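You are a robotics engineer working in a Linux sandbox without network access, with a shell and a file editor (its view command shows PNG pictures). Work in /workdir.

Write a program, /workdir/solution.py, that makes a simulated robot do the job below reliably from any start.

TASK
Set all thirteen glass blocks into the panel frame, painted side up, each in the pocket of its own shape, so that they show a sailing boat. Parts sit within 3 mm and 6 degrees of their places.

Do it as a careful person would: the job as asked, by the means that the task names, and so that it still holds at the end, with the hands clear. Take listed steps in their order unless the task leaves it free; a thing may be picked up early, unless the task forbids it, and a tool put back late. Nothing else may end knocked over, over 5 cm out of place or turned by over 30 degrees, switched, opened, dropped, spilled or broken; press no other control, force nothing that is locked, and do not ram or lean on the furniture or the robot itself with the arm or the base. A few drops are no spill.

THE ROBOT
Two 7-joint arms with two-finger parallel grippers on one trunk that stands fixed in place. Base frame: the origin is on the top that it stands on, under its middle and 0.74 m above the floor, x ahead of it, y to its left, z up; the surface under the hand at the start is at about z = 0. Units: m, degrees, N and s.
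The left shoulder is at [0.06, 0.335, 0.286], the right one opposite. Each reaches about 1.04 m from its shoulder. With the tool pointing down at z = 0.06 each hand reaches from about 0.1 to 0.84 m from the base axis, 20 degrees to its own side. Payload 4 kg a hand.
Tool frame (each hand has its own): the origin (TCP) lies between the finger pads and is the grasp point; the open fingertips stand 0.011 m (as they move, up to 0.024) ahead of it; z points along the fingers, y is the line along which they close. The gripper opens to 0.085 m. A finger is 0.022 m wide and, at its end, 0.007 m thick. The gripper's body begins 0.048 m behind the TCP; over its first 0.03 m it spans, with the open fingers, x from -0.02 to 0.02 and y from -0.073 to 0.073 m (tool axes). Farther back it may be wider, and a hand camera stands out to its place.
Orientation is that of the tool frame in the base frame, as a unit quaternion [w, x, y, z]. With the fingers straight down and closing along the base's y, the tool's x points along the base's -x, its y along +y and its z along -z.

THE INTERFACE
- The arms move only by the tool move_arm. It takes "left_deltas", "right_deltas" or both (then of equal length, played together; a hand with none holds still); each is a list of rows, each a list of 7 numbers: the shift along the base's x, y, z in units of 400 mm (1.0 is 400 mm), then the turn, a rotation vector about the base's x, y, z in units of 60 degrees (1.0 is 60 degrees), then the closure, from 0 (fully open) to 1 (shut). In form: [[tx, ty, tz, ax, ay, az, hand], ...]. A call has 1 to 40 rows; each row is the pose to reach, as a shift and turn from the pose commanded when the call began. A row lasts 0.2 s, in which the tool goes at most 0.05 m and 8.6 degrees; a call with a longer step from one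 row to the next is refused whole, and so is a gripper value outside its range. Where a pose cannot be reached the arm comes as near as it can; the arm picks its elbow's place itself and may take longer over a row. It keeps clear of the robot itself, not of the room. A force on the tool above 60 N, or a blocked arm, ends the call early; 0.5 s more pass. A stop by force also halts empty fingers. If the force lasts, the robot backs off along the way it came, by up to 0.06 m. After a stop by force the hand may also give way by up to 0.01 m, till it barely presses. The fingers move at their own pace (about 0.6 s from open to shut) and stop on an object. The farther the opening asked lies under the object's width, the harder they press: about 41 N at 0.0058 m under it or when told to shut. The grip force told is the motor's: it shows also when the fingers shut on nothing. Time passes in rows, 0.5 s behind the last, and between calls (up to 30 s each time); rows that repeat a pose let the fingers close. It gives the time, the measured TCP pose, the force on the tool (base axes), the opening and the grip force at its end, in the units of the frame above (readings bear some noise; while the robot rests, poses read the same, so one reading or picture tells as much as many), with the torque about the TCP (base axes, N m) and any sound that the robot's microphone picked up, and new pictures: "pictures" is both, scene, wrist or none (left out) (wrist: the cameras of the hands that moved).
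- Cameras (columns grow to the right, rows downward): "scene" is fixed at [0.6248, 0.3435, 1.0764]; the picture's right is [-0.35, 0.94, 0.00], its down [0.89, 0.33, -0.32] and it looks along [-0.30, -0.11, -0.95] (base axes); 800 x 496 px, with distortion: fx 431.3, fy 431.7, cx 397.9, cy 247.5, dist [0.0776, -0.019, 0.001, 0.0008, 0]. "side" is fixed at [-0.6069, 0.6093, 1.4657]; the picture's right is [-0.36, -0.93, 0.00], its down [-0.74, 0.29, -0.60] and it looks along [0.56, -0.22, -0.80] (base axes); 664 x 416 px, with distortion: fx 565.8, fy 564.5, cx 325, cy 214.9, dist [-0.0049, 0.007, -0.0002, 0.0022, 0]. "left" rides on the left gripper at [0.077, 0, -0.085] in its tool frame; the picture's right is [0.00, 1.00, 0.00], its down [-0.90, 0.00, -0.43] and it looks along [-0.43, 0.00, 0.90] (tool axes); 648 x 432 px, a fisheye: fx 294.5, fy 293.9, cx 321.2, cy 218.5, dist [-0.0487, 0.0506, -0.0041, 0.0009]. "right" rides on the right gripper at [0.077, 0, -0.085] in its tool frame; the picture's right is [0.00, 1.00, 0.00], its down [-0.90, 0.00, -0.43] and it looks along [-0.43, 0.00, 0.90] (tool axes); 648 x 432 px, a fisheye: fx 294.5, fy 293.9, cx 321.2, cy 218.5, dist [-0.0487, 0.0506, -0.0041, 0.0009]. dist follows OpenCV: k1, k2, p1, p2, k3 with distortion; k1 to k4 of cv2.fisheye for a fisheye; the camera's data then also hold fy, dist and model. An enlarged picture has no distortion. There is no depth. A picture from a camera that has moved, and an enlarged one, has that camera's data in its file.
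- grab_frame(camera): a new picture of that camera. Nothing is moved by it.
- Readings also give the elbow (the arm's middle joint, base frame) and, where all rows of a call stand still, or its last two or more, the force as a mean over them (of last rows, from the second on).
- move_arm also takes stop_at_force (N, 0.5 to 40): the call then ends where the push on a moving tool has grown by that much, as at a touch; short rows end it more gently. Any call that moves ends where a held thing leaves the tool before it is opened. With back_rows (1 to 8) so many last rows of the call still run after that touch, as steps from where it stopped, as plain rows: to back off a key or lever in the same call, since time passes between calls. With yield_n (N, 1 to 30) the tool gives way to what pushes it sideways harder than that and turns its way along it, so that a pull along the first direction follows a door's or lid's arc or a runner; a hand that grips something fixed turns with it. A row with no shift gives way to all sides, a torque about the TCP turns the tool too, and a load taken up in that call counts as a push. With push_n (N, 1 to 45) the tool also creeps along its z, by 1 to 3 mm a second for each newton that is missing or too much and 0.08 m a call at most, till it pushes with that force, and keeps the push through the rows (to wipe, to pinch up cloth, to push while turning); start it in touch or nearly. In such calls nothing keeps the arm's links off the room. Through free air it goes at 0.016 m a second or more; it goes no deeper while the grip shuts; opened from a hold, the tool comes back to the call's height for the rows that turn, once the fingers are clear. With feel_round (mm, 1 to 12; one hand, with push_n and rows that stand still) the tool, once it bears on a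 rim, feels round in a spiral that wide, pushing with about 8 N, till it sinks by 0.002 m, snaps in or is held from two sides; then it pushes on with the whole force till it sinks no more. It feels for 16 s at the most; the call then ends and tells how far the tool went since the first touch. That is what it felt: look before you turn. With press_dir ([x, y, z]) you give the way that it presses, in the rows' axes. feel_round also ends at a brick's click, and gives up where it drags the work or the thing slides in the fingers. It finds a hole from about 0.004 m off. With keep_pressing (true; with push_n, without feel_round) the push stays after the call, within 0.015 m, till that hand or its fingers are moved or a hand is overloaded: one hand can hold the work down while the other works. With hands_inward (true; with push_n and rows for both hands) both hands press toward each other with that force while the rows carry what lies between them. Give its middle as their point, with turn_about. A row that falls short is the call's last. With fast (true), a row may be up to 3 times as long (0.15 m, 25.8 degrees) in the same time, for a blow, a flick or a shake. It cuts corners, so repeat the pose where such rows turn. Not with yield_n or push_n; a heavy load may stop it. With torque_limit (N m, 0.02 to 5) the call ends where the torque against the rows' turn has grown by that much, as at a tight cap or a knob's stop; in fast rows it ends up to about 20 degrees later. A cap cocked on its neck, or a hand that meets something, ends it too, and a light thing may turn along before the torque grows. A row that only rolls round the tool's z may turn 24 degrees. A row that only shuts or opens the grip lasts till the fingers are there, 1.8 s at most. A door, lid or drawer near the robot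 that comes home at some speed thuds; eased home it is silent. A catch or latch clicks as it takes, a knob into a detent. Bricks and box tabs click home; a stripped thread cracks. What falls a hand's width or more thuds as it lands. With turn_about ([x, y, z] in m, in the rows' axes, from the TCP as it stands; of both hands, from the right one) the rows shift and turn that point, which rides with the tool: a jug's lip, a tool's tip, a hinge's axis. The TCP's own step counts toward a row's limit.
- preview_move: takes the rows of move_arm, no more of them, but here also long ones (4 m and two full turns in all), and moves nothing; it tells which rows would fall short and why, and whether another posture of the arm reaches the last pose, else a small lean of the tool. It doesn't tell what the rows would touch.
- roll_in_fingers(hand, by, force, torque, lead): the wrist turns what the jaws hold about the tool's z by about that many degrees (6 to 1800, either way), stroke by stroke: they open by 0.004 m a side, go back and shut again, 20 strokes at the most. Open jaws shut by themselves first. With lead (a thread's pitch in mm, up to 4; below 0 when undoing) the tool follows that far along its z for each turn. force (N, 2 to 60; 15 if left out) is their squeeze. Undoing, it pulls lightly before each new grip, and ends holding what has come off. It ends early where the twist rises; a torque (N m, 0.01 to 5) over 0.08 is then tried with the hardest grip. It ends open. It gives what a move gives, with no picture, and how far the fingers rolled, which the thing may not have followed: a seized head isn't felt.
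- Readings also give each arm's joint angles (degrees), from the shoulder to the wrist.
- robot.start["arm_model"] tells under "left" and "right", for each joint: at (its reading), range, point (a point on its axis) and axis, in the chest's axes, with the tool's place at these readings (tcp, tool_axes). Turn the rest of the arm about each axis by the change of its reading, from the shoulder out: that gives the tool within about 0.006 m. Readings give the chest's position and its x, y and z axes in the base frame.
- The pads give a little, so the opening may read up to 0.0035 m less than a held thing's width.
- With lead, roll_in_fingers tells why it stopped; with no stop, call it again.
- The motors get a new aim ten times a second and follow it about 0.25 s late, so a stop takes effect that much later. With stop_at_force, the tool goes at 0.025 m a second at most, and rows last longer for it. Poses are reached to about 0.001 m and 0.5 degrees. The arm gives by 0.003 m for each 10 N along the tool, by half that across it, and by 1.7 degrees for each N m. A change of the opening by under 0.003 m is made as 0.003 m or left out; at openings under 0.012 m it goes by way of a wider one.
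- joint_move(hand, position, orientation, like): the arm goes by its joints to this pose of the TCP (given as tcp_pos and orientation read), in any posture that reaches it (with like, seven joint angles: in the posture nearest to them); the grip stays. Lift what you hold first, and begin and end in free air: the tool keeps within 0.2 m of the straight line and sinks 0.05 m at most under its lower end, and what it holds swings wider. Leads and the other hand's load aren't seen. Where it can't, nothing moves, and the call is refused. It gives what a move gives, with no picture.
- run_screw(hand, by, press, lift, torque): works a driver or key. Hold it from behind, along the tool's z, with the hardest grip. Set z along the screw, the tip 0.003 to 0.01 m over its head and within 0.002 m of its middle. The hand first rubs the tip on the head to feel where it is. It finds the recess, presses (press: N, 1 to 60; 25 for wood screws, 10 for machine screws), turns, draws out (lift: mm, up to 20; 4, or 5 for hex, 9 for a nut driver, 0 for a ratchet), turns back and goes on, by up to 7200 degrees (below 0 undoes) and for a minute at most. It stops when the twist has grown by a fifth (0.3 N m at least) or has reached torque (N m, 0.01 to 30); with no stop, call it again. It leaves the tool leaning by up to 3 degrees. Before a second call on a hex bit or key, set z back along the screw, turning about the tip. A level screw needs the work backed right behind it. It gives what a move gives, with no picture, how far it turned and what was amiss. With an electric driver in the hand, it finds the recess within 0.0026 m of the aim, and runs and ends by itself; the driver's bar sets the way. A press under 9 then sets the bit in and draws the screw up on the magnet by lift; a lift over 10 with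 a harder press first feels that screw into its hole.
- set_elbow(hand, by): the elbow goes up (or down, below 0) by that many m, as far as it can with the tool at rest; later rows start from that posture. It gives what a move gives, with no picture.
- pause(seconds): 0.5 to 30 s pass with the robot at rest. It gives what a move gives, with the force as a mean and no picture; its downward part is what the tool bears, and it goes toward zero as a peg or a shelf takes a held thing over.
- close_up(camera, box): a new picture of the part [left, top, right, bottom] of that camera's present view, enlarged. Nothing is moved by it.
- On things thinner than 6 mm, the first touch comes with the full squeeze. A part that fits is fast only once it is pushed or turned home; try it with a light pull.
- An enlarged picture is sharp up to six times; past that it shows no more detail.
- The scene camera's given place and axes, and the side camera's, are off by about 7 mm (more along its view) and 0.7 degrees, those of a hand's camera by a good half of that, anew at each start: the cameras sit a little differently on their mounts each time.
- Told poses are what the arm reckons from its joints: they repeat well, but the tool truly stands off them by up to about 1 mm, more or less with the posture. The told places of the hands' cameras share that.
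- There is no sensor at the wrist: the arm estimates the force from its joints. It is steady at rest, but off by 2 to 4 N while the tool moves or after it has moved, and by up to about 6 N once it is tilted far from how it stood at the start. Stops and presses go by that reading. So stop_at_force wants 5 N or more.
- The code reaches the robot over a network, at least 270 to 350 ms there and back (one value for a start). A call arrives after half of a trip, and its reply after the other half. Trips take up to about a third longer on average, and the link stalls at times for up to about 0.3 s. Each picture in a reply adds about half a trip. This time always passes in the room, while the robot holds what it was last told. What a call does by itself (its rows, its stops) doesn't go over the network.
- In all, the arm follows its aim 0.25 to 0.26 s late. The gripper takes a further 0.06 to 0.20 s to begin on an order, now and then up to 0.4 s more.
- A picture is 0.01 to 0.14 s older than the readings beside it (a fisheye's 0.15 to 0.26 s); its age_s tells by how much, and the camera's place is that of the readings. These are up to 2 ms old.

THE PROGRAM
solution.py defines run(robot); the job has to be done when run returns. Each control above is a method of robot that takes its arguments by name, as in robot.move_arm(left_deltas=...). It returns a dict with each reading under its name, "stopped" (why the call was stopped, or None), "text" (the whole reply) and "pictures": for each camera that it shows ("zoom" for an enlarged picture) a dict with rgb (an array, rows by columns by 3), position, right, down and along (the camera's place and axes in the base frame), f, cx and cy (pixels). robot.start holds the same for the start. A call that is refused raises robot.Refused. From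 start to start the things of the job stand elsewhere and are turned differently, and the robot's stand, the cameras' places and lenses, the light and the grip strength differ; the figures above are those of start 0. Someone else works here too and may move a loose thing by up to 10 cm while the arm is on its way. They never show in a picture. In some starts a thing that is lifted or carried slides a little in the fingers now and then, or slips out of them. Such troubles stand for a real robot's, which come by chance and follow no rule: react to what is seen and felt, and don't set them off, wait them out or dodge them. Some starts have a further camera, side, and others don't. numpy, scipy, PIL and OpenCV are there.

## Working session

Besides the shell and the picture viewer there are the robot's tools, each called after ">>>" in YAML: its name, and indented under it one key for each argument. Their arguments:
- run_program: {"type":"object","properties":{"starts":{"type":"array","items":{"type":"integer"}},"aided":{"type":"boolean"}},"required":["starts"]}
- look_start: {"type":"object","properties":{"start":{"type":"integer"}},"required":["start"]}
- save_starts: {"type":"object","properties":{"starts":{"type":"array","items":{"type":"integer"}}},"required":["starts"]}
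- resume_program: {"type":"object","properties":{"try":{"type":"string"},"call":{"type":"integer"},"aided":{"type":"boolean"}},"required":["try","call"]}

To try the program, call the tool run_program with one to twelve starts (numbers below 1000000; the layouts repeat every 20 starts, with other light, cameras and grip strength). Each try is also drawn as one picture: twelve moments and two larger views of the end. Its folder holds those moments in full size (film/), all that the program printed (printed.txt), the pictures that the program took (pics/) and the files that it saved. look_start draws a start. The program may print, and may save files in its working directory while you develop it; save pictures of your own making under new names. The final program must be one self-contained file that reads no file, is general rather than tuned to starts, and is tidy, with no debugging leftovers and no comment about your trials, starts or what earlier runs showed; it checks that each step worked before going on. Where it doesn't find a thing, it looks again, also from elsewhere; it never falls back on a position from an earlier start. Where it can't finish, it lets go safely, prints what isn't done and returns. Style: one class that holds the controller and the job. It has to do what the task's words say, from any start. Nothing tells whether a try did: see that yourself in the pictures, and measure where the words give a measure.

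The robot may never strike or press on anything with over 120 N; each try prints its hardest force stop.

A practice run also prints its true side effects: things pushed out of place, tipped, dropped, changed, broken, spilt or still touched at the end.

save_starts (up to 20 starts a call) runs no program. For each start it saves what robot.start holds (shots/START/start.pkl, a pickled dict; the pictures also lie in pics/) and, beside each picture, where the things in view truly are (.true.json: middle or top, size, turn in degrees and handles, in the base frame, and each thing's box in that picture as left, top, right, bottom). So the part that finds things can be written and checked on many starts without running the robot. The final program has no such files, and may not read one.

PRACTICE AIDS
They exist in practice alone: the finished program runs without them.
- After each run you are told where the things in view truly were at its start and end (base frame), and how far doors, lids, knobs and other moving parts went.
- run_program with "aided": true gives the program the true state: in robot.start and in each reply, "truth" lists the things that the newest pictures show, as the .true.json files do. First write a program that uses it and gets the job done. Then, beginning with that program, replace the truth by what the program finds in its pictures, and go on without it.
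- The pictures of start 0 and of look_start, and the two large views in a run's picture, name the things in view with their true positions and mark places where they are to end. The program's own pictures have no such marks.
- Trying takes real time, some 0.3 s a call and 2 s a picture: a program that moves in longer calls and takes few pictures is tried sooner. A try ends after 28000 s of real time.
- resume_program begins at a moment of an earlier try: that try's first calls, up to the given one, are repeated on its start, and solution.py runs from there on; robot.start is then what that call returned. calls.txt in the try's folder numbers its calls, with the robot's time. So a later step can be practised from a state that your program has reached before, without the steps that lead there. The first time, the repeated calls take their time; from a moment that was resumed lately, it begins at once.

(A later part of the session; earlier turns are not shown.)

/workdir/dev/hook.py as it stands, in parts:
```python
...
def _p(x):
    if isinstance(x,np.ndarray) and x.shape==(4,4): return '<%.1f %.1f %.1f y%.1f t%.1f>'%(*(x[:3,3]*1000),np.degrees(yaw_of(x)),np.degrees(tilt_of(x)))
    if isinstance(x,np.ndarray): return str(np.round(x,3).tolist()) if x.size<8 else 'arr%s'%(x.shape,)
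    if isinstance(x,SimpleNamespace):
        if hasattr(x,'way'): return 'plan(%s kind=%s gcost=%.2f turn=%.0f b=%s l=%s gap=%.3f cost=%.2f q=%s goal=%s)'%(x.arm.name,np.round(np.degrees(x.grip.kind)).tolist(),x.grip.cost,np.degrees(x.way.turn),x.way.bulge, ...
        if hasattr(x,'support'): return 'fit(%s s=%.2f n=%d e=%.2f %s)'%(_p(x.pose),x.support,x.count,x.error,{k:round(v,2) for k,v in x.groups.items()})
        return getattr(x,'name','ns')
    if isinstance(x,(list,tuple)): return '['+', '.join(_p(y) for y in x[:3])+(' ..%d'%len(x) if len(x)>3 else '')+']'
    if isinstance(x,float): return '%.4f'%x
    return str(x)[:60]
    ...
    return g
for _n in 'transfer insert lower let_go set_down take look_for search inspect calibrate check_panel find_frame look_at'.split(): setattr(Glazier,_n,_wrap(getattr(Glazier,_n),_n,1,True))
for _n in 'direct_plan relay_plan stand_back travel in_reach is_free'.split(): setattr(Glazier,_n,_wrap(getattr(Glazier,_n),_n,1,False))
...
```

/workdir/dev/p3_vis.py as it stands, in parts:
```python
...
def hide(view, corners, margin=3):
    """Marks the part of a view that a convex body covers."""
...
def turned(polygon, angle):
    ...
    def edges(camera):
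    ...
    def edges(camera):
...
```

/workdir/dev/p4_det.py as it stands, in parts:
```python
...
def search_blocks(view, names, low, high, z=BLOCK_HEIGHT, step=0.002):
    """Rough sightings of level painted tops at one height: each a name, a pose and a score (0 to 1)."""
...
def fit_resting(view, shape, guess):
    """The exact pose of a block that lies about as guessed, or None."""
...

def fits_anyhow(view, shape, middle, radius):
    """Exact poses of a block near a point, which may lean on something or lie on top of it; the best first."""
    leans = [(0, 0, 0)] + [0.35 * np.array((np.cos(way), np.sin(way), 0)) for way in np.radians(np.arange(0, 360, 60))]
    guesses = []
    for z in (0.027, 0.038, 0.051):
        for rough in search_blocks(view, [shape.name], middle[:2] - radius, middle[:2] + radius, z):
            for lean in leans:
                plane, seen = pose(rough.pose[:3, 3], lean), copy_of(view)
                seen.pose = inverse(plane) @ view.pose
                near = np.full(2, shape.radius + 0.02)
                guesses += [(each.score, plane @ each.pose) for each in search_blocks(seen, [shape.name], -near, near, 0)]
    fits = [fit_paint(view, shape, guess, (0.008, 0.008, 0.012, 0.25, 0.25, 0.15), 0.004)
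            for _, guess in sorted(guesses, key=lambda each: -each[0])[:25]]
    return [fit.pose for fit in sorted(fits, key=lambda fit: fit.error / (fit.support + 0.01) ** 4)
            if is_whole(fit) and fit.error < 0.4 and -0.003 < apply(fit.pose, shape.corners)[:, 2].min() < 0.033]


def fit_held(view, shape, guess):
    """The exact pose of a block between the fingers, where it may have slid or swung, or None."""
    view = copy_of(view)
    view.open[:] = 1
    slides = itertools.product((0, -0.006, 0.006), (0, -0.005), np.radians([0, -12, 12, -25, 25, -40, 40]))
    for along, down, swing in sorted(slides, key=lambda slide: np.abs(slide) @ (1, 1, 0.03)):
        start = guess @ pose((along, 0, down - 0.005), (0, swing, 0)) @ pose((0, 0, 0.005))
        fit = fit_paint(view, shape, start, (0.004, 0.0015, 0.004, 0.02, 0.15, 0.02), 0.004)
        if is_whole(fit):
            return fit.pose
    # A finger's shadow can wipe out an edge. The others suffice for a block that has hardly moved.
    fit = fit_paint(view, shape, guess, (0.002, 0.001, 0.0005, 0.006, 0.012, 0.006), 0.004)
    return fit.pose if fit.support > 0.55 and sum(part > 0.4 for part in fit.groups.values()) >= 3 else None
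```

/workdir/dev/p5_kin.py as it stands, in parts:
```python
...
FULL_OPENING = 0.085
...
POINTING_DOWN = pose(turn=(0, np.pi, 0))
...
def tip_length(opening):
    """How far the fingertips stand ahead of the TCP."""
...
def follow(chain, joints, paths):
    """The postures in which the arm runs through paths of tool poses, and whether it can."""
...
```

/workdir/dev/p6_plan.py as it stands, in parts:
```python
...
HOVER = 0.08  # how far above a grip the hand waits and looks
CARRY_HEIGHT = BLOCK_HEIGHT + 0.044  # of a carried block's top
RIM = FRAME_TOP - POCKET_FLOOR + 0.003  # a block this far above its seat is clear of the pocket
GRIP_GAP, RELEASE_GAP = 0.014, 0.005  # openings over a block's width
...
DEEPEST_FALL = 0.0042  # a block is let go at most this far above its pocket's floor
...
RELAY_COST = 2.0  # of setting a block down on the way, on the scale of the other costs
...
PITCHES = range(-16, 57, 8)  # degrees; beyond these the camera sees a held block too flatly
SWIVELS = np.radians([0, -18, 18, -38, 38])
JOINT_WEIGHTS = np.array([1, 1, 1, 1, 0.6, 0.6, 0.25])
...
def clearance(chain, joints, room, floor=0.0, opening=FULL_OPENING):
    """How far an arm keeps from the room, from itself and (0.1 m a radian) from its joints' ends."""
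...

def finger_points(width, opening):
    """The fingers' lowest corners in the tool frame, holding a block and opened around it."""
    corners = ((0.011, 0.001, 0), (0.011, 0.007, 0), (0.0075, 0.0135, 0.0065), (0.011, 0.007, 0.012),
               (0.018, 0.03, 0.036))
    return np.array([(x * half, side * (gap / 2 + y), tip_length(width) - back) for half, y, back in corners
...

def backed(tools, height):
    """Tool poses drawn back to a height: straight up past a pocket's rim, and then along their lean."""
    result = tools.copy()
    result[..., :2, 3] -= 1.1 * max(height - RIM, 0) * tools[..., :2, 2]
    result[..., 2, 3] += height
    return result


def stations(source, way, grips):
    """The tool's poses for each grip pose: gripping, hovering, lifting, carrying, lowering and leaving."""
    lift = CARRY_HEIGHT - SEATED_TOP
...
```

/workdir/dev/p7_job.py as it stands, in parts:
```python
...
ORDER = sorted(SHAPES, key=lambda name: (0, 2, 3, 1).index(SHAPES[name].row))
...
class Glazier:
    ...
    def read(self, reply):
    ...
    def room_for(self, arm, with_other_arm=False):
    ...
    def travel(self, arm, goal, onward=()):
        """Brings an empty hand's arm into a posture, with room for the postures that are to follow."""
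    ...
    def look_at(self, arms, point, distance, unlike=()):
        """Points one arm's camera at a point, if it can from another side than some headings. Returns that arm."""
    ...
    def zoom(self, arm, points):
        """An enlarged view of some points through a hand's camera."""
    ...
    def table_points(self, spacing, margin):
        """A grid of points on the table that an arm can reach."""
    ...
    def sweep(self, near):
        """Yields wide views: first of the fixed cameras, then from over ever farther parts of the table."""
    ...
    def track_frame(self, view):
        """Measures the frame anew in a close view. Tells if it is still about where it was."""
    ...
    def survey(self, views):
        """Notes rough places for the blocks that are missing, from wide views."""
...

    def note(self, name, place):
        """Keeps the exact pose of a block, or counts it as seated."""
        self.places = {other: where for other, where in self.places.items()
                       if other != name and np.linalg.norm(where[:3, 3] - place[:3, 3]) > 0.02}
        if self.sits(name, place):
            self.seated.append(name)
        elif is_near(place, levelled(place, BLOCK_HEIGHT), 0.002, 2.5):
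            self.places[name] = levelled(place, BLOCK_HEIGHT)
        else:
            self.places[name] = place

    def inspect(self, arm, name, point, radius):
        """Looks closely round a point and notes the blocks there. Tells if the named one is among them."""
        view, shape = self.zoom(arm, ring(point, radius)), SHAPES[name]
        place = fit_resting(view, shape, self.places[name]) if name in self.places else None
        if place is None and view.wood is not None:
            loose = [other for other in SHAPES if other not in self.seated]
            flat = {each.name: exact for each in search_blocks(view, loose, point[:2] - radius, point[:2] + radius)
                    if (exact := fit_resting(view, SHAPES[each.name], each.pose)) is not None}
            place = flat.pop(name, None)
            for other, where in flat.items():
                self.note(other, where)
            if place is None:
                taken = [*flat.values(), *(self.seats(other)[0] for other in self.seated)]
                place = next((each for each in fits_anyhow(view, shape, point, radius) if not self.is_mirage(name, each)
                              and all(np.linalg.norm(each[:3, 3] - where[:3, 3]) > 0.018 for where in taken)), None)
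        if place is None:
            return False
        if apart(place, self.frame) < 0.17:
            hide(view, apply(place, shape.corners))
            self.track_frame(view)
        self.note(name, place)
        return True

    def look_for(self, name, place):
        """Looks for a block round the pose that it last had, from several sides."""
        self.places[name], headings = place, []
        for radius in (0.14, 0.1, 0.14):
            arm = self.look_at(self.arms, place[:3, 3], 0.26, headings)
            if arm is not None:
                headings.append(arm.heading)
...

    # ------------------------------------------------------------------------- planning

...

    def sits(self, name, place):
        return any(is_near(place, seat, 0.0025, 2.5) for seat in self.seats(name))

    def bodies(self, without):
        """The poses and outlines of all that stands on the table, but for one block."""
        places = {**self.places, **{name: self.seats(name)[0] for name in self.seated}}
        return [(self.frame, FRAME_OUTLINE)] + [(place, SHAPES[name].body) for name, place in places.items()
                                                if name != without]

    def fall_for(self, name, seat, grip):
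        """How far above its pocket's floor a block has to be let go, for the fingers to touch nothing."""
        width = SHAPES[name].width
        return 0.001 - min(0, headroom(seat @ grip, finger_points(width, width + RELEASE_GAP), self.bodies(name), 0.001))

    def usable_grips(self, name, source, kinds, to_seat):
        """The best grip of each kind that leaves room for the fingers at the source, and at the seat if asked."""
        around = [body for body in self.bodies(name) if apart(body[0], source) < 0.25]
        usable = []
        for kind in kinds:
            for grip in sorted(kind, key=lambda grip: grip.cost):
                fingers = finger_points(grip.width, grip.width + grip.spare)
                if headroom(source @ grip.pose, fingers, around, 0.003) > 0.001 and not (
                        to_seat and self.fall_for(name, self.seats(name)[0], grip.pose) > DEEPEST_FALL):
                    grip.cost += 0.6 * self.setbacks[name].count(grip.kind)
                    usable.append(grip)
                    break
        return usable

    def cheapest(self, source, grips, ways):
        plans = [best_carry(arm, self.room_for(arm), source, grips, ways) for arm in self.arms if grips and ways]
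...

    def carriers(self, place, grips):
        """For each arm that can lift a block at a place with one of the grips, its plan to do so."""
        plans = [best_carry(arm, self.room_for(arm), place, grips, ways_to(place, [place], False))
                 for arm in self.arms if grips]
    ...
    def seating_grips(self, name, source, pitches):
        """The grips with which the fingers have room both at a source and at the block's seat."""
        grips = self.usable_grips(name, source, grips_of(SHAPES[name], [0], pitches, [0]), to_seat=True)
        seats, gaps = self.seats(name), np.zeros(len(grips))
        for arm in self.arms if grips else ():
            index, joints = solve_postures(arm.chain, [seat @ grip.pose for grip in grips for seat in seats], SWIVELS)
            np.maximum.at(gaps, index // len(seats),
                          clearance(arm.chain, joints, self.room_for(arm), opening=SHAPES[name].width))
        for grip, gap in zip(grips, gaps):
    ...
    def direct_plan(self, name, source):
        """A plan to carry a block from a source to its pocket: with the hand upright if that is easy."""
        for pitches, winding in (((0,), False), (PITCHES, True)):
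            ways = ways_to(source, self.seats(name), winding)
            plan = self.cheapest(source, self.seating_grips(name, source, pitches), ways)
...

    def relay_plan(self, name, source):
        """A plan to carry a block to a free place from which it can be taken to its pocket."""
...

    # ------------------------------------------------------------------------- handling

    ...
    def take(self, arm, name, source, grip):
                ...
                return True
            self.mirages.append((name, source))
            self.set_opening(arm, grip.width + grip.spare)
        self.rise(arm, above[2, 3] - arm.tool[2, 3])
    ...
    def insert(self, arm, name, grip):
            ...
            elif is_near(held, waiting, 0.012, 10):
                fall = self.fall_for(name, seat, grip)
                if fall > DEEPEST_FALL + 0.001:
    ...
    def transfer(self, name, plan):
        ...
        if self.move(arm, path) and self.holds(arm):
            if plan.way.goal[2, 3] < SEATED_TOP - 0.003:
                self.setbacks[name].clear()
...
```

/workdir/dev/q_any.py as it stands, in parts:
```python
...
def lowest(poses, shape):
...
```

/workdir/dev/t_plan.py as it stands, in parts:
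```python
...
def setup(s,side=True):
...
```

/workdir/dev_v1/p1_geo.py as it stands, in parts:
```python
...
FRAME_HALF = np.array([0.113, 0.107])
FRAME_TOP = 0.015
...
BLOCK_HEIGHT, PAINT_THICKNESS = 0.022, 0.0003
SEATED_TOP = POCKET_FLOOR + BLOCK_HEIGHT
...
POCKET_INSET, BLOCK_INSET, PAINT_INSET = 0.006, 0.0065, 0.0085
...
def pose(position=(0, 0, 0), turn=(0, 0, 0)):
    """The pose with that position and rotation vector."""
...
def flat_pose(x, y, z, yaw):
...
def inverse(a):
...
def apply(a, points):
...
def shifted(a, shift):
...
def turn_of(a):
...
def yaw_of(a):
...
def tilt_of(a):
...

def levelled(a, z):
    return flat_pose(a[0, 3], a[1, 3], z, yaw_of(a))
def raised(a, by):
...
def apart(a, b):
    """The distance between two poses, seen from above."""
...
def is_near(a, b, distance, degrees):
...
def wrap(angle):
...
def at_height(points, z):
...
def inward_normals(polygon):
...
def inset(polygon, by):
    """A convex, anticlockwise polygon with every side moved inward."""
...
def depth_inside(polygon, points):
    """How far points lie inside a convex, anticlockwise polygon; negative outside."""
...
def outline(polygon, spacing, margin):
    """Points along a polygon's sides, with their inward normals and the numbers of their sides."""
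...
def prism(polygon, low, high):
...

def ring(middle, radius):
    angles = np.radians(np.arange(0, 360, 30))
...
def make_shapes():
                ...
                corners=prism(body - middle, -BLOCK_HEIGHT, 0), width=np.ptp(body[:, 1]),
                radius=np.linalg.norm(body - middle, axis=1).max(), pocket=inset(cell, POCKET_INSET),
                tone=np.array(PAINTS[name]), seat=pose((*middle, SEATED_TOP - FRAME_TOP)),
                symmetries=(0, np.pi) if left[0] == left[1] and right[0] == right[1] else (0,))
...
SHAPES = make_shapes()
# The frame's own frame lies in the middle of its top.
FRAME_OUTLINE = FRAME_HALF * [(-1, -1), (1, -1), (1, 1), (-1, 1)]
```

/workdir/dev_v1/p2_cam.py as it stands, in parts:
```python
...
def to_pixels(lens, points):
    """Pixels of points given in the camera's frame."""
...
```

```bash
cd /workdir/dev; mkdir -p v1; cp p?_*.py hook.py v1/; python3 - <<'EOF'
import re
def sub(path,old,new,count=1):
    s=open(path).read(); assert s.count(old)>=1,(path,old); open(path,'w').write(s.replace(old,new,count))
def cut(path,start,end,new):
    s=open(path).read(); i=s.index(start); j=s.index(end,i) if end else len(s); open(path,'w').write(s[:i]+new+s[j:])

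# ---------------- geometry
sub('p1_geo.py','''def ring(middle, radius):''','''def lowest(poses, corners):
    """The height of a body's lowest corner in one or many poses."""
    return (poses[..., 2, :3] @ corners.T).min(-1) + poses[..., 2, 3]


def footprint(place, corners):
    """A convex body as seen from above: its outline and the height of its top."""
    corners = apply(place, corners)
    return cv2.convexHull(corners[:, :2].astype(np.float32))[:, 0].astype(float), corners[:, 2].max()


def ring(middle, radius):''')
sub('p1_geo.py','''                radius=np.linalg.norm(body - middle, axis=1).max(), pocket=inset(cell, POCKET_INSET),
''','''                normals=np.vstack([at_height(-inward_normals(body), 0), (0, 0, -1), (0, 0, 1)]),
                radius=np.linalg.norm(body - middle, axis=1).max(), pocket=inset(cell, POCKET_INSET),
''')
sub('p1_geo.py','''# The frame's own frame lies''','''BLOCK_MIDDLE = pose((0, 0, -BLOCK_HEIGHT / 2))
# The frame's own frame lies''')
sub('p1_geo.py','''FRAME_OUTLINE = FRAME_HALF * [(-1, -1), (1, -1), (1, 1), (-1, 1)]''','''FRAME_OUTLINE = FRAME_HALF * [(-1, -1), (1, -1), (1, 1), (-1, 1)]
FRAME_CORNERS = prism(FRAME_OUTLINE, -FRAME_TOP, 0)''')

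# ---------------- detection
cut('p4_det.py','def fits_anyhow(','def fit_held(','')
open('p4_det.py','a').write('''

# ----------------------------------------------------------------------------- tumbled blocks

EDGE_WAYS = 12
# The edges of a block and of its paint: the corners that each joins, and the faces that meet in it.
EDGE_ENDS, EDGE_FACES = np.array(
    [((first + i, first + (i + 1) % 4), faces)
     for i in range(4) for first, faces in ((0, (i, 4)), (4, (i, 5)), (8, (5, 5)))]
    + [((i, i + 4), (i, (i - 1) % 4)) for i in range(4)]).swapaxes(0, 1)
# How much an edge counts when none, one or both of its faces are turned to the camera.
EDGE_WEIGHTS = np.where(EDGE_ENDS[:, :1] < 8, (0, 1, 0.5), (0.25, 0, 0.7))


def edge_scorer(view, shape, blur):
    """A function that tells how well a block's edges lie on those of an enlarged view, for many poses at once."""
    dx, dy = (cv2.Sobel(cv2.GaussianBlur(view.log, (0, 0), 0.8), -1, *order) for order in ((1, 0), (0, 1)))
    xx, xy, yy = (cv2.GaussianBlur((a * b).sum(2), (0, 0), 0.8) for a, b in ((dx, dx), (dx, dy), (dy, dy)))
    slope = np.sqrt(xx - yy + 2j * xy)
    slope *= 10 / max(np.median(np.abs(slope)), 0.01)
    plain = cv2.Canny(slope.real.astype(np.int16), slope.imag.astype(np.int16), 25, 45, L2gradient=True) == 0
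    ways, scale = np.angle(slope * 1j) / np.pi * EDGE_WAYS, view.lens.focus[0] / view.pose[2, 3]
    answers = np.zeros((EDGE_WAYS, *plain.shape), np.float32)
    for way, answer in enumerate(answers):
        distance = cv2.distanceTransform(np.uint8(plain | ((ways - way + 1) % EDGE_WAYS > 2)), cv2.DIST_L2, 3)
        near = np.maximum(1 - (np.minimum(distance, 1000) / float(blur * scale)) ** 2, 0)
        # Among many edges, lying near one means little.
        near -= 0.7 * cv2.blur(near, (int((0.012 + 2 * blur) * scale),) * 2)
        answer[1:-1, 1:-1] = (near * view.open)[1:-1, 1:-1]
    marks = np.vstack([shape.corners, at_height(shape.paint, 0)])

    def scores(poses):
        local = inverse(view.pose) @ poses
        turns = local[:, :3, :3].swapaxes(1, 2)
        corners = marks @ turns + local[:, None, :3, 3]
        facing = ((shape.normals @ turns) * corners[:, [0, 1, 2, 3, 0, 4]]).sum(2) < 0
        start, end = np.moveaxis(to_pixels(view.lens, corners).astype(np.float32)[:, EDGE_ENDS], 2, 0)
        line = end - start
        weight = (EDGE_WEIGHTS[np.arange(len(EDGE_ENDS)), facing[:, EDGE_FACES].sum(2)]
                  * np.minimum(np.linalg.norm(line, axis=2), 0.025 * scale))
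        way = np.round(np.arctan2(line[..., 1], line[..., 0]) / np.pi * EDGE_WAYS).astype(int) % EDGE_WAYS
        pixels = [np.clip(start + part * line + 0.5, 0, view.lens.size - 1).astype(int)
                  for part in (0.125, 0.375, 0.625, 0.875)]
        answer = np.mean([answers[way, each[..., 1], each[..., 0]] for each in pixels], 0)
        return (answer * weight).sum(1) / weight.sum(1)

    return scores


def about_middle(turns, shifts=0):
    """Changes of a block's pose that turn it about its middle and shift it."""
    changes = np.tile(np.eye(4), (len(turns), 1, 1))
    changes[:, :3, :3], changes[:, :3, 3] = turns.as_matrix(), shifts
    return BLOCK_MIDDLE @ changes @ inverse(BLOCK_MIDDLE)


def quarter_turned(poses, count):
    """The first poses that lie apart from each other, each turned in all the ways in which a box looks alike."""
    middles, chosen = (poses @ BLOCK_MIDDLE)[:, :3, 3], []
    marks = np.hstack([middles, 0.02 * poses[:, :3, 0], 0.02 * poses[:, :3, 2]])
    while len(poses) and len(chosen) < count:
        chosen.append(poses[0] @ about_middle(Rotation.create_group("O")))
        others = np.linalg.norm(marks - marks[0], axis=1) > 0.015
        poses, marks = poses[others], marks[others]
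    return chosen


def fit_tumbled(views, shape, point, radius, others):
    """The pose of a block that lies near a point in any attitude, clear of some other blocks, or None.

    Random poses climb towards the edges in several views, which are blurred less and less.
    """
    def score(trials):
        low, middles = lowest(trials, shape.corners), (trials @ BLOCK_MIDDLE)[:, :3, 3]
        clash = np.maximum(np.abs(low - SEATED_TOP / 2) - SEATED_TOP / 2 - 0.002, 0) + sum(
            np.maximum(0.024 - np.linalg.norm(middles - (other @ BLOCK_MIDDLE)[:3, 3], axis=1), 0) for other in others)
        return np.mean([scorer(trials) for scorer in scorers], 0) - 50 * clash

    def scattered(count):
        middles = random.uniform((-radius, -radius, 0.011), (radius, radius, 0.045), (count, 3)) + (*point[:2], 0)
        trials = about_middle(Rotation.random(count, random), middles - BLOCK_MIDDLE[:3, 3])
        trials[:, 2, 3] -= np.minimum(lowest(trials, shape.corners), 0)
        return trials[np.argsort(-score(trials))[:count // 50]]

    random, poses = np.random.default_rng(0), None
    for blur, kept, flipped, rounds in ((0.007, 0, 0, 12), (0.004, 2500, 30, 25), (0.002, 400, 15, 40), (0.001, 200, 0, 60)):
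        scorers = [edge_scorer(view, shape, blur) for view in views]
        if poses is None:
            poses = np.concatenate([scattered(10000) for _ in range(90)])
        else:
            poses = poses[np.argsort(-score(poses))[:kept]]
            poses = np.concatenate([poses, *2 * quarter_turned(poses, flipped)])
        scores = score(poses)
        for _ in range(rounds):
            turns, shifts = 0.7 * blur * random.normal(size=(2, len(poses), 3)) * random.random((len(poses), 1))
            trials = poses @ about_middle(Rotation.from_rotvec(turns / 0.02), shifts)
            gains = score(trials)
            poses[gains > scores], scores = trials[gains > scores], np.maximum(gains, scores)
    return poses[scores.argmax()] if scores.max() > 0.42 else None


def refit_tumbled(view, shape, guess):
    """The exact place of a block that still lies in its guessed attitude, or None."""
    steps = np.arange(-0.005, 0.0051, 0.0005)
    poses = np.array([shifted(guess, (x, y, 0)) for x, y in itertools.product(steps, steps)])
    scores = edge_scorer(view, shape, 0.0015)(poses)
    return poses[scores.argmax()] if scores.max() > 0.35 else None
''')

# ---------------- planning
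cut('p6_plan.py','def finger_points(','def backed(','''def hand_points(width, opening):
    """The hand's lowest corners in the tool frame, holding a block and opened around it."""
    corners = ((0.011, 0.001, 0), (0.011, 0.007, 0), (0.0075, 0.0135, 0.0065), (0.011, 0.007, 0.012),
               (0.018, 0.03, 0.036))
    fingers = [(x * half, side * (gap / 2 + y), tip_length(width) - back) for half, y, back in corners
               for gap in (width, opening) for side in (-1, 1) for x in (-1, 0, 1)]
    body = [(x, side * y, z) for side in (-1, 1) for x, y, z in (
        (0.02, 0.056, -0.04), (-0.02, 0.056, -0.04), (0, 0.068, -0.066), (0.095, 0.015, -0.083), (-0.06, 0.03, -0.083))]
    return np.array(fingers + body)


def headroom(tools, points, bodies, margin):
    """How far points that ride with tool poses stay above the table and above the footprints of bodies on it."""
    points = points @ tools[..., :3, :3].swapaxes(-1, -2) + tools[..., None, :3, 3]
    floor = np.zeros(points.shape[:-1])
    for polygon, top in bodies:
        floor = np.maximum(floor, (depth_inside(polygon, points) > -margin) * top)
    return (points[..., 2] - floor).min(-1)


def has_room(place, grip, spare, bodies, margin):
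    """Whether the hand, opened by some spare width, can stand at a block without touching anything."""
    tool = place @ grip.pose
    return (tilt_of(tool @ POINTING_DOWN) < STEEPEST_LEAN
            and headroom(tool, hand_points(grip.width, grip.width + spare), bodies, margin) > 0.001)


def upright_holds(shape, skews):
    """Holds from above a block's paint: on its parallel sides, or askew, so that it turns into the fingers.

    A hold's `top` lies where the hand's axis meets the block, with y along the line on which the fingers close.
    """
    short = min(shape.body[:2], shape.body[2:], key=lambda side: np.ptp(side[:, 0]))
    middle = np.array([short[:, 0].mean() / 2, 0])
    holds = []
    for skew in np.radians(skews):
        x, y = turned(outline(shape.body - middle, 0.001, 0)[0], -skew).T
        holds.append(SimpleNamespace(
            top=flat_pose(*middle, 0, skew), span=2 * np.abs(y[np.abs(x) < 0.014]).max(), cost=3 * abs(skew)))
    return holds


def tumbled_holds(shape, source):
    """Holds from above a block in any attitude: on its parallel sides, or on its top and bottom."""
    middle, holds = BLOCK_MIDDLE[:3, 3], []
    distances = ((shape.corners - middle) @ shape.normals.T).max(0)
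    for across, span in zip(np.eye(3)[1:], (shape.width, BLOCK_HEIGHT)):
        up = source[2, :3] * (1 - across)
        if np.linalg.norm(up) > np.cos(STEEPEST_LEAN):
            up /= np.linalg.norm(up)
            top = pose(middle + up / (shape.normals @ up / distances).max())
            top[:3, :3] = np.column_stack([np.cross(across, up), across, up])
            holds.append(SimpleNamespace(top=top, span=span, cost=0.2))
    return holds


def grips_of(shape, holds, pitches, rolls=(0,)):
    """Kinds of grip on a block, each in several depths. A grip has the tool's pose in the block's frame."""
    kinds = []
    for (number, hold), flip, pitch, roll in itertools.product(
            enumerate(holds), (0, np.pi), np.radians(pitches), np.radians(rolls)):
        lean = (pose(turn=(0, 0, flip)) @ pose(turn=(roll, pitch, 0)) @ POINTING_DOWN
                @ pose((0, 0, -tip_length(min(hold.span, shape.width)))))
        width = hold.span + BLOCK_HEIGHT * abs(roll) / 2
        cost = hold.cost + max(2.5 * pitch, -4 * pitch) + 8 * abs(roll)
        kinds.append([
            SimpleNamespace(pose=hold.top @ pose((0, 0, -depth)) @ lean, width=width, spare=spare,
                            kind=(number, flip, pitch, roll), cost=cost + 60 * (0.012 - depth) + 80 * (GRIP_GAP - spare))
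            for depth in (0.012, 0.009, 0.0075, 0.0055) for spare in (GRIP_GAP, 0.007)
            if depth > 0.003 + hold.span * abs(roll) / 2 and width + spare < FULL_OPENING])
    return kinds


def rests_of(shape, tilt):
    """The poses over the table's origin in which a block is tilted so far about one of its lower edges."""
    rests = [pose(turn=tilt * np.cross((0, 0, 1), normal)) for normal in shape.normals[:4 if tilt else 1]]
    return [raised(rest, -lowest(rest, shape.corners)) for rest in rests]


def route(source, way):
    """The poses of a block that is carried from above one pose to above the goal of a way."""
    bottom = max(CARRY_HEIGHT - BLOCK_HEIGHT, lowest(source, way.corners) + 0.025)
    line, change = way.goal[:2, 3] - source[:2, 3], way.goal @ inverse(source)
    aside = way.bulge * line[::-1] * (1, -1) / max(np.linalg.norm(line), 0.1)
    turn = way.turn + wrap(yaw_of(change) - way.turn)
    lean = turn_of(pose(turn=(0, 0, -turn)) @ change)
    poses = []
    for part in np.linspace(0, 1, 19):
        arch = part * (1 - part)
        place = pose(turn=(0, 0, (part - way.lag * arch) * turn)) @ pose(turn=min(1, 3 * part) * lean) @ source
        place[:2, 3] = source[:2, 3] + (part + way.lag * arch) * line + 4 * arch * aside
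        poses.append(raised(place, bottom - lowest(place, way.corners)))
    return poses


def ways_to(shape, source, goals, winding=False):
    """Ways to turn a block towards each goal: on a straight line, or also on bent ones."""
    ways = []
    for goal in goals:
        short = yaw_of(goal @ inverse(source))
        for turn in (short, short - 2 * np.pi * np.sign(short)):
            for bulge, lag in itertools.product((0, -0.1, 0.1), (0, -1, 1)) if winding else [(0, 0)]:
                if abs(turn) < 5.3:
                    ways.append(SimpleNamespace(goal=goal, turn=turn, bulge=bulge, lag=lag, corners=shape.corners,
                                                relay=False, cost=0.08 * abs(turn) + 2 * abs(bulge) + 0.1 * abs(lag)))
    return ways


''')
cut('p6_plan.py','def backed(','def stations(','''def backed(tools, height):
    """Tool poses drawn back to a height: up past a pocket's rim and then along their lean, never across the fingers."""
    shift = (0, 0, height) - 1.1 * max(height - RIM, 0) * tools[..., :3, 2] * (1, 1, 0)
    across, level = tools[..., :3, 1], tools[..., :3, 1] * (1, 1, 0)
    result = tools.copy()
    result[..., :3, 3] += shift - level * ((shift * across).sum(-1) / np.maximum((level ** 2).sum(-1), 0.2))[..., None]
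    return result


''')
sub('p6_plan.py','''SWIVELS =''','''STEEPEST_LEAN = np.radians(62)  # of the hand, where it grips or lets go
# The tilts in which a block may be set down: flat, so that it falls flat, or standing, halfway from upside down.
REST_TILTS = np.radians([0, 40, 90])
SWIVELS =''')

# ---------------- job
cut('p7_job.py','    def note(self','    # ------------------------------------------------------------------------- planning','''    def note(self, name, place):
        """Keeps the exact pose of a block, or counts it as seated."""
        self.places = {other: where for other, where in self.places.items()
                       if other != name and not is_near(where @ BLOCK_MIDDLE, place @ BLOCK_MIDDLE, 0.02, 181)}
        if self.sits(name, place):
            self.seated.append(name)
        elif is_near(place, levelled(place, BLOCK_HEIGHT), 0.0025, 4):
            self.places[name] = levelled(place, BLOCK_HEIGHT)
        else:
            self.places[name] = place

    def on_frame(self, name, place):
        """Whether a block reaches over the frame."""
        edge = at_height(outline(SHAPES[name].body, 0.005, 0)[0], -BLOCK_HEIGHT / 2)
        return depth_inside(FRAME_OUTLINE, apply(inverse(self.frame) @ place, edge)).max() > 0.003

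    def spot(self, view, name, guess, radius):
        """The exact pose of a block that lies level as guessed, or flat on the table nearby, or None.

        Other blocks that are seen flat on the table are noted, where no tumbled one is known to lie.
        """
        place = fit_resting(view, SHAPES[name], guess) if is_level(guess) else None
        if place is None and view.wood is not None:
            loose = [other for other in SHAPES if other not in self.seated]
            tumbled = [where for other, where in self.places.items() if other != name and not is_level(where)]
            for each in search_blocks(view, loose, guess[:2, 3] - radius, guess[:2, 3] + radius):
                exact = fit_resting(view, SHAPES[each.name], each.pose)
                if exact is None or self.on_frame(each.name, exact) or any(apart(exact, at) < 0.03 for at in tumbled):
                    continue
                if each.name == name:
                    place = exact
                else:
                    self.note(each.name, exact)
        return place

    def look_for(self, name, guess, radius=0.14):
        """Looks for a block round the pose that it last had, from several sides."""
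        self.places.pop(name, None)
        views, headings, sightings, place = [], [], [], None
        while place is None and len(views) < 3 and (arm := self.look_at(self.arms, guess[:3, 3], 0.26, headings)):
            headings.append(arm.heading)
            view, frame = self.zoom(arm, ring(guess[:3, 3], radius)), self.frame
            if self.track_frame(view) and views:
                view.pose, self.frame = frame @ inverse(self.frame) @ view.pose, frame
            views.append(view)
            if (seen := self.spot(view, name, guess, radius)) is not None:
                place = next((seen for before in sightings if is_near(before, seen, 0.0025, 3)), None)
                sightings.append(seen)
        if place is None and len(views) > 1:
            place = fit_tumbled(views, SHAPES[name], guess[:3, 3], radius, list(self.known_places().values()))
        if place is None and sightings:
            place = sightings[-1]
        if place is None:
            self.mirages.append((name, guess))
        else:
            self.note(name, place)
        return place is not None

    def verify(self, arm, name, guess, margin):
        """Measures a block from where the hand is. If it is not seen there, looks for it and returns False."""
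        shape = SHAPES[name]
        view = self.zoom(arm, ring(guess[:3, 3], shape.radius + margin))
        place = self.spot(view, name, guess, shape.radius + margin) if is_level(guess) else refit_tumbled(view, shape, guess)
        if place is None:
            self.look_for(name, guess)
            return False
        if apart(place, self.frame) < 0.17:
            hide(view, apply(place, shape.corners))
            self.track_frame(view)
        self.note(name, place)
        return True

    def search(self, name):
        """Looks for a missing block all over the table, and then closely on and round the frame."""
        for views in self.sweep(self.frame[:3, 3]):
            self.survey(views)
            if name in self.places:
                return True
        corners = [self.frame @ pose((*corner, 0)) for corner in FRAME_OUTLINE]
        return any(self.look_for(name, guess) for guess in [self.seats(name)[0], *corners])

''')
cut('p7_job.py','    def sits(self','    def cheapest(','''    def sits(self, name, place):
        return any(is_near(place, seat, 0.0025, 4) for seat in self.seats(name))

    def known_places(self):
        return {**self.places, **{name: self.seats(name)[0] for name in self.seated}}

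    def bodies(self, without):
        """The footprints of all that stands on the table, but for one block."""
        return [footprint(self.frame, FRAME_CORNERS)] + [
            footprint(place, SHAPES[name].corners) for name, place in self.known_places().items() if name != without]

    def is_blocked(self, name):
        """Whether another block lies in or over a block's pocket."""
        points = np.vstack([outline(SHAPES[name].body * part, 0.005, 0)[0] for part in (1, 0.5)])
        return headroom(self.seats(name)[0], at_height(points, -0.01), self.bodies(name), 0.001) < 0

    def usable_grips(self, name, source, kinds, suits):
        """The best grip of each kind that leaves room for the hand at the source and suits what is to follow."""
        around = [body for body in self.bodies(name) if depth_inside(body[0], source[:2, 3]) > -0.15]
        usable = []
        for kind in kinds:
            for grip in sorted(kind, key=lambda grip: grip.cost):
                if has_room(source, grip, grip.spare, around, 0.003) and suits(grip):
                    grip.cost += 0.6 * self.setbacks[name].count(grip.kind)
                    usable.append(grip)
                    break
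        return usable

''')
sub('p7_job.py','''    def carriers(self, place, grips):''','''    def carriers(self, name, place, grips):''')
sub('p7_job.py','''ways_to(place, [place], False))''','''ways_to(SHAPES[name], place, [place]))''')
sub('p7_job.py','''        grips = self.usable_grips(name, source, grips_of(SHAPES[name], [0], pitches, [0]), to_seat=True)
        seats, gaps = self.seats(name), np.zeros(len(grips))
''','''        shape, seats, bodies = SHAPES[name], self.seats(name), self.bodies(name)
        grips = self.usable_grips(name, source, grips_of(shape, upright_holds(shape, [0]), pitches),
                                  lambda grip: fall_for(shape, seats[0] @ grip.pose, bodies) <= DEEPEST_FALL)
        gaps = np.zeros(len(grips))
''')
sub('p7_job.py','''            np.maximum.at(gaps, index // len(seats),
                          clearance(arm.chain, joints, self.room_for(arm), opening=SHAPES[name].width))''','''            np.maximum.at(gaps, index // len(seats), clearance(arm.chain, joints, self.room_for(arm), opening=shape.width))''')
sub('p7_job.py','ways_to(source, self.seats(name), winding)','ways_to(SHAPES[name], source, self.seats(name), winding)')
cut('p7_job.py','    def relay_plan(','    # ------------------------------------------------------------------------- handling','''    def free_points(self, name, source, carriers):
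        """Yields places on the table with room for a block; first those that suit each of some groups of arms."""
        points = self.table_points(0.03, 0.13)
        free = np.linalg.norm(points, axis=1) > 0.2
        for polygon, _ in self.bodies(name):
            free &= depth_inside(polygon, points) < -SHAPES[name].radius - 0.025
        cost = sum(weight * np.linalg.norm(points - place[:2, 3], axis=1)
                   for weight, place in ((0.2, source), (0.1, self.seats(name)[0])))
        for plans in carriers:
            cost += np.min([8 * (np.linalg.norm(points - plan.arm.chain.shoulder[:2], axis=1) - 0.48) ** 2
                            + 0.1 * plan.cost for plan in plans], 0)
        while free.any():
            point = points[free][cost[free].argmin()]
            free &= np.linalg.norm(points - point, axis=1) > 0.08
            yield point

    def relay_plan(self, name, source, rest):
        """A plan to leave a block at a free place in a resting pose; if flat, so that it can go on to its pocket."""
        shape, seat, bodies, pitches = SHAPES[name], self.seats(name)[0], self.bodies(name), range(-50, 51, 10)
        kinds = [] if is_level(source) else grips_of(shape, tumbled_holds(shape, source), pitches)
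        if is_level(rest):
            kinds += grips_of(shape, upright_holds(shape, (0, -25, 25, -50, 50, 90)), pitches, (0, -10, 10, -20, 20))
        grips = self.usable_grips(name, source, kinds, lambda grip: has_room(rest, grip, RELEASE_GAP, [], 0))
        takers = self.carriers(name, source, grips)
        setters = takers and self.carriers(name, seat, self.seating_grips(name, raised(seat, HOVER), PITCHES))
        if not (takers and (setters or self.is_blocked(name))):
            return None
        for point in itertools.islice(self.free_points(name, source, [takers, setters or takers]), 8):
            goals = [flat_pose(*point, 0, yaw_of(source @ inverse(rest)) + turn) @ rest
                     for turn in np.radians(np.arange(0, 360, 45))]
            ways = []
            for way in sorted(ways_to(shape, source, goals), key=lambda way: way.cost)[:8]:
                way.relay, way.cost = True, way.cost + RELAY_COST
                if not is_level(rest):
                    if all(has_room(way.goal, grip, RELEASE_GAP, bodies, 0.015) for grip in grips):
                        ways.append(way)
                elif onward := self.direct_plan(name, way.goal):
                    way.cost += onward.cost
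                    ways.append(way)
                elif not setters:
                    ways.append(way)
            if plan := self.cheapest(source, grips, ways):
                return plan
        return None

    def plan_for(self, name):
        """The best next move of a block: into its pocket, flat on to the table, or part of the way to lying flat."""
        source, blocked = self.places[name], self.is_blocked(name)
        if blocked and not self.on_frame(name, source):
            return None
        plans = [None if blocked else self.direct_plan(name, source)]
        for tilt in REST_TILTS[REST_TILTS <= max(tilt_of(source) - 0.2, 0)]:
            if not any(plans) or (tilt == 0 and plans[0].cost > RELAY_COST + 1.5):
                plans += [self.relay_plan(name, source, rest) for rest in rests_of(SHAPES[name], tilt)]
        return min(filter(None, plans), key=lambda plan: plan.cost, default=None)

''')
sub('p7_job.py','''            self.mirages.append((name, source))
''','')
sub('p7_job.py','fall = self.fall_for(name, seat, grip)','fall = fall_for(shape, seat @ grip, self.bodies(name))')
sub('p7_job.py','if plan.way.goal[2, 3] < SEATED_TOP - 0.003:','if plan.way.relay:')
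sub('p6_plan.py','''def upright_holds(''','''def fall_for(shape, tool, bodies):
    """How far above a tool pose in a pocket a block has to be let go, for the fingers to touch nothing."""
    return 0.001 - min(0, headroom(tool, hand_points(shape.width, shape.width + RELEASE_GAP), bodies, 0.001))


def upright_holds(''')
sub('p1_geo.py','''def levelled(a, z):''','''def is_level(a):
    return tilt_of(a) < np.radians(4)


def levelled(a, z):''')
sub('hook.py',' inspect calibrate',' verify calibrate')
sub('hook.py','fits_anyhow','fit_tumbled refit_tumbled')
EOF
cat t_plan.py; python3 build.py
```

```text
from lib import *
import sys,time
C=pickle.load(open('corr.pkl','rb'))
class Fake:
    class Refused(Exception): pass
def setup(s,side=True):
    d,T=truth(s); r=Fake(); r.start=d; g=Glazier(r)
    for c in g.cameras: g.cameras[c].correction=C.get((s,c),np.eye(4))
    vs=[g.view_of(n,p) for n,p in d['pictures'].items() if side or n!='side']; vs=[v for v in vs if v.wood is not None]
    robot = np.vstack([balls for arm in g.arms for balls in (arm.chain.column, arm_balls(arm.chain, arm.joints))])
    g.table=table_outline(vs,robot); g.frame=T['frame']; g.places={n:T[n] for n in SHAPES}
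    g.moves=0;g.parks=0
    def swing(arm,way):
        g.moves+=sum(1+int(effort(a,b)/.9) for a,b in zip(way,way[1:])); arm.joints=way[-1]; arm.tool=forward(arm.chain,way[-1])[2]; return True
    g.swing=swing
    return g,T,vs
def simulate(g,verbose=True):
    out=[];t0=time.time(); gaps=[]
    for arm in g.arms:
        hs=[]
        for aim in ring(np.zeros(3), 0.045)[[0,4,8]]:
            if g.look_at([arm],apply(g.frame,aim),.26,hs) is None: out.append('NOLOOK '+arm.name)
            else: hs.append(arm.heading)
    for it in range(40):
        names=[n for n in ORDER if n not in g.seated]
        if not names: break
        for n in names:
            p=g.plan_for(n)
            if p: break
            out.append('skip '+n)
        if not p: out.append('STUCK %s'%names); break
        if not g.travel(p.arm,p.postures[1],p.postures): out.append('NOTRAVEL '+n); g.setbacks[n].append(p.grip.kind); continue
        p.arm.joints=p.postures[-1]; gaps.append(p.gap)
        relay=p.way.goal[2,3]<.026; k=np.round(np.degrees([wrap(2*p.grip.kind[0])/2,*p.grip.kind[1:]])).astype(int).tolist()
        if relay or any(k) or p.gap<.025 or p.way.bulge or p.way.lag: out.append('%s%s:%s%s g%d%s'%('RELAY ' if relay else '',n,p.arm.name[0],k,p.gap*1000,' w' if p.way.bulge or p.way.lag else ''))
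        if relay: g.places[n]=p.way.goal
        else: del g.places[n]; g.seated.append(n)
    return out,time.time()-t0
if __name__=='__main__':
    for s in map(int,sys.argv[1:]):
        g,T,_=setup(s); out,t=simulate(g); print(s,'%.0fs'%t,'jm',g.moves,' | '.join(out),flush=True)
1825 lines
```

```bash
cd /workdir/dev; sed -i 's/relay=p.way.goal\[2,3\]<.026; k=np.round(np.degrees(\[wrap(2\*p.grip.kind\[0\])\/2,\*p.grip.kind\[1:\]\])).astype(int).tolist()/relay=p.way.relay; k=[p.grip.kind[0]]+np.round(np.degrees(p.grip.kind[2:])).astype(int).tolist()/' t_plan.py
sed -i "s/np.round(np.degrees(x.grip.kind)).tolist()/[x.grip.kind[0]]+np.round(np.degrees(x.grip.kind[1:])).tolist()/" hook.py
cat > t_right.py <<'EOF'
from t_plan import *
rng=np.random.default_rng(int(sys.argv[1]))
def tt(T): return np.degrees(tilt_of(T@POINTING_DOWN)).round()
for s in map(int,sys.argv[2:]):
  for rep in range(2):
    g,T,_=setup(s); k=rng.integers(13); name=ORDER[k]; sh=SHAPES[name]
    for n in ORDER[:k]: del g.places[n]; g.seated.append(n)
    del g.places[name]
    face=rng.integers(5); rest=rests_of(sh,np.pi/2)[face] if face<4 else rests_of(sh,np.pi)[0]
    while True:
        p=g.frame@pose((*rng.uniform(-.2,.2,2),0)); P=flat_pose(*p[:2,3],0,rng.uniform(0,7))@rest
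        pts=apply(P,np.vstack([prism(outline(sh.body,.005,0)[0],-.022,0)]))
        if all(depth_inside(b[0],pts).max()<-.003 for b in g.bodies(name)) and np.linalg.norm(p[:2,3])>.15: break
    g.places[name]=P; out=[]; t0=time.time()
    gapf=-depth_inside(g.bodies(name)[0][0],pts).max()
    for it in range(5):
        p=g.plan_for(name)
        if not p: out.append('NOPLAN'); break
        out.append('%s %s w%.0f tool %d>%d goal t%.0f gap%.0f c%.1f'%(p.arm.name[0],[p.grip.kind[0]]+np.round(np.degrees(p.grip.kind[2:])).astype(int).tolist(),p.grip.width*1000,tt(p.source@p.grip.pose),tt(p.way.goal@p.grip.pose),np.degrees(tilt_of(p.way.goal)),p.gap*1000,p.cost))
        if not g.travel(p.arm,p.postures[1],p.postures): out.append('NOTRAVEL'); break
        p.arm.joints=p.postures[-1]
        if not p.way.relay: break
        G=p.way.goal; g.places[name]=G if tilt_of(G)>1 else levelled(G,BLOCK_HEIGHT)
    print(s,name,'face',face,'framegap %.0f'%(gapf*1000),'%.0fs'%(time.time()-t0),' | '.join(out),flush=True)
EOF
(timeout 550 python3 t_plan.py 0 1 2 3 4 5 6 7 8 9 > /tmp/plan.txt 2>&1 &); timeout 550 python3 t_right.py 0 0 1 2 3 4 5 6 7 8 9; cat /tmp/plan.txt
```

```text
0 red face 3 framegap 43 1s l [0, -30, 0] w33 tool 37>60 goal t0 gap10 c10.2 | r [0, 0, 0] w33 tool 0>0 goal t0 gap42 c0.7
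0 blue face 4 framegap 50 2s l [0, 50, 0] w29 tool 50>40 goal t90 gap18 c6.1 | r [0, 50, -10] w31 tool 40>51 goal t0 gap20 c7.9 | r [0, 0, 0] w29 tool 0>0 goal t0 gap40 c0.3
1 yellow face 3 framegap 12 1s l [0, 40, 0] w39 tool 50>40 goal t0 gap28 c4.9 | l [0, 0, 0] w39 tool 0>0 goal t0 gap41 c0.4
1 left sky face 3 framegap 10 1s r [0, 0, 0] w45 tool 0>50 goal t40 gap24 c3.1 | r [0, 0, 0] w45 tool 0>0 goal t0 gap38 c0.3
2 aqua face 2 framegap 32 1s r [5, -40, -10] w56 tool 50>41 goal t0 gap23 c12.8 | r [0, 0, 0] w33 tool 0>0 goal t0 gap42 c0.4
2 left sky face 1 framegap 8 1s r [1, 20, 0] w22 tool 20>53 goal t40 gap10 c8.4 | l [0, 0, 0] w45 tool 0>0 goal t0 gap38 c0.4
3 navy face 0 framegap 5 2s NOPLAN
3 yellow face 1 framegap 41 1s l [2, 40, 0] w56 tool 54>40 goal t0 gap28 c5.9 | l [0, 0, 0] w39 tool 0>0 goal t0 gap41 c0.3
4 green face 0 framegap 40 0s NOPLAN
4 cream face 0 framegap 49 1s r [0, 30, 0] w22 tool 30>56 goal t40 gap9 c9.5 | r [0, 0, 0] w39 tool 0>0 goal t0 gap41 c0.6
5 right sky face 4 framegap 46 3s l [0, 50, 0] w45 tool 50>40 goal t90 gap21 c5.6 | l [0, 50, 0] w45 tool 50>40 goal t0 gap28 c5.3 | l [0, 0, 0] w45 tool 0>0 goal t0 gap38 c0.3
5 teal face 3 framegap 61 6s r [3, 50, 0] w73 tool 47>50 goal t0 gap17 c10.7 | l [0, -8, 0] w29 tool 8>8 goal t0 gap30 c1.0
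6 white face 4 framegap 26 2s r [0, 40, 0] w45 tool 40>53 goal t90 gap13 c7.1 | r [1, -30, -10] w64 tool 61>32 goal t0 gap16 c9.7 | r [0, 0, 0] w45 tool 0>0 goal t0 gap38 c0.4
6 cream face 2 framegap 57 1s r [0, 10, 0] w22 tool 10>51 goal t40 gap13 c6.1 | r [0, 0, 0] w39 tool 0>0 goal t0 gap41 c0.5
7 blue face 3 framegap 55 1s r [0, 40, 0] w29 tool 52>40 goal t0 gap22 c5.3 | r [0, 0, 0] w29 tool 0>0 goal t0 gap33 c0.4
7 teal face 3 framegap 42 1s r [3, 50, 0] w73 tool 47>50 goal t0 gap17 c9.8 | r [0, 0, 0] w29 tool 0>0 goal t0 gap40 c0.4
8 blue face 2 framegap 47 1s l [5, -40, 0] w69 tool 50>40 goal t0 gap27 c11.3 | l [0, 0, 0] w29 tool 0>0 goal t0 gap34 c0.5
8 teal face 0 framegap 10 1s r [5, 50, 0] w70 tool 40>50 goal t0 gap23 c11.0 | l [0, 0, 0] w29 tool 0>0 goal t0 gap40 c0.3
9 yellow face 4 framegap 38 1s NOPLAN
9 aqua face 2 framegap 70 2s NOPLAN
0 2s jm 41 teal:l[0, 0, 0] g18
1 4s jm 59 teal:l[0, 0, 0] g25 w | orange:r[0, 24, 0] g21 | RELAY aqua:l[0, 30, 0] g23
2 3s jm 58 RELAY teal:r[5, -20, 0] g17 | white:l[0, 16, 0] g31
3 5s jm 45 RELAY teal:r[3, 30, 0] g30 | left sky:r[0, 8, 0] g31
4 2s jm 47 green:l[0, 24, 0] g28
5 12s jm 67 RELAY navy:r[0, 0, 0] g39 | navy:l[0, 48, 0] g14 | teal:l[0, -8, 0] g30 | blue:l[0, 8, 0] g37 | white:l[0, 8, 0] g37 | orange:r[0, 8, 0] g23 | aqua:r[0, 16, 0] g16 | green:l[0, -8, 0] g31
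6 7s jm 55 teal:l[0, 0, 0] g19 | RELAY blue:l[4, 30, 0] g22 | left sky:r[0, -8, 0] g12
```

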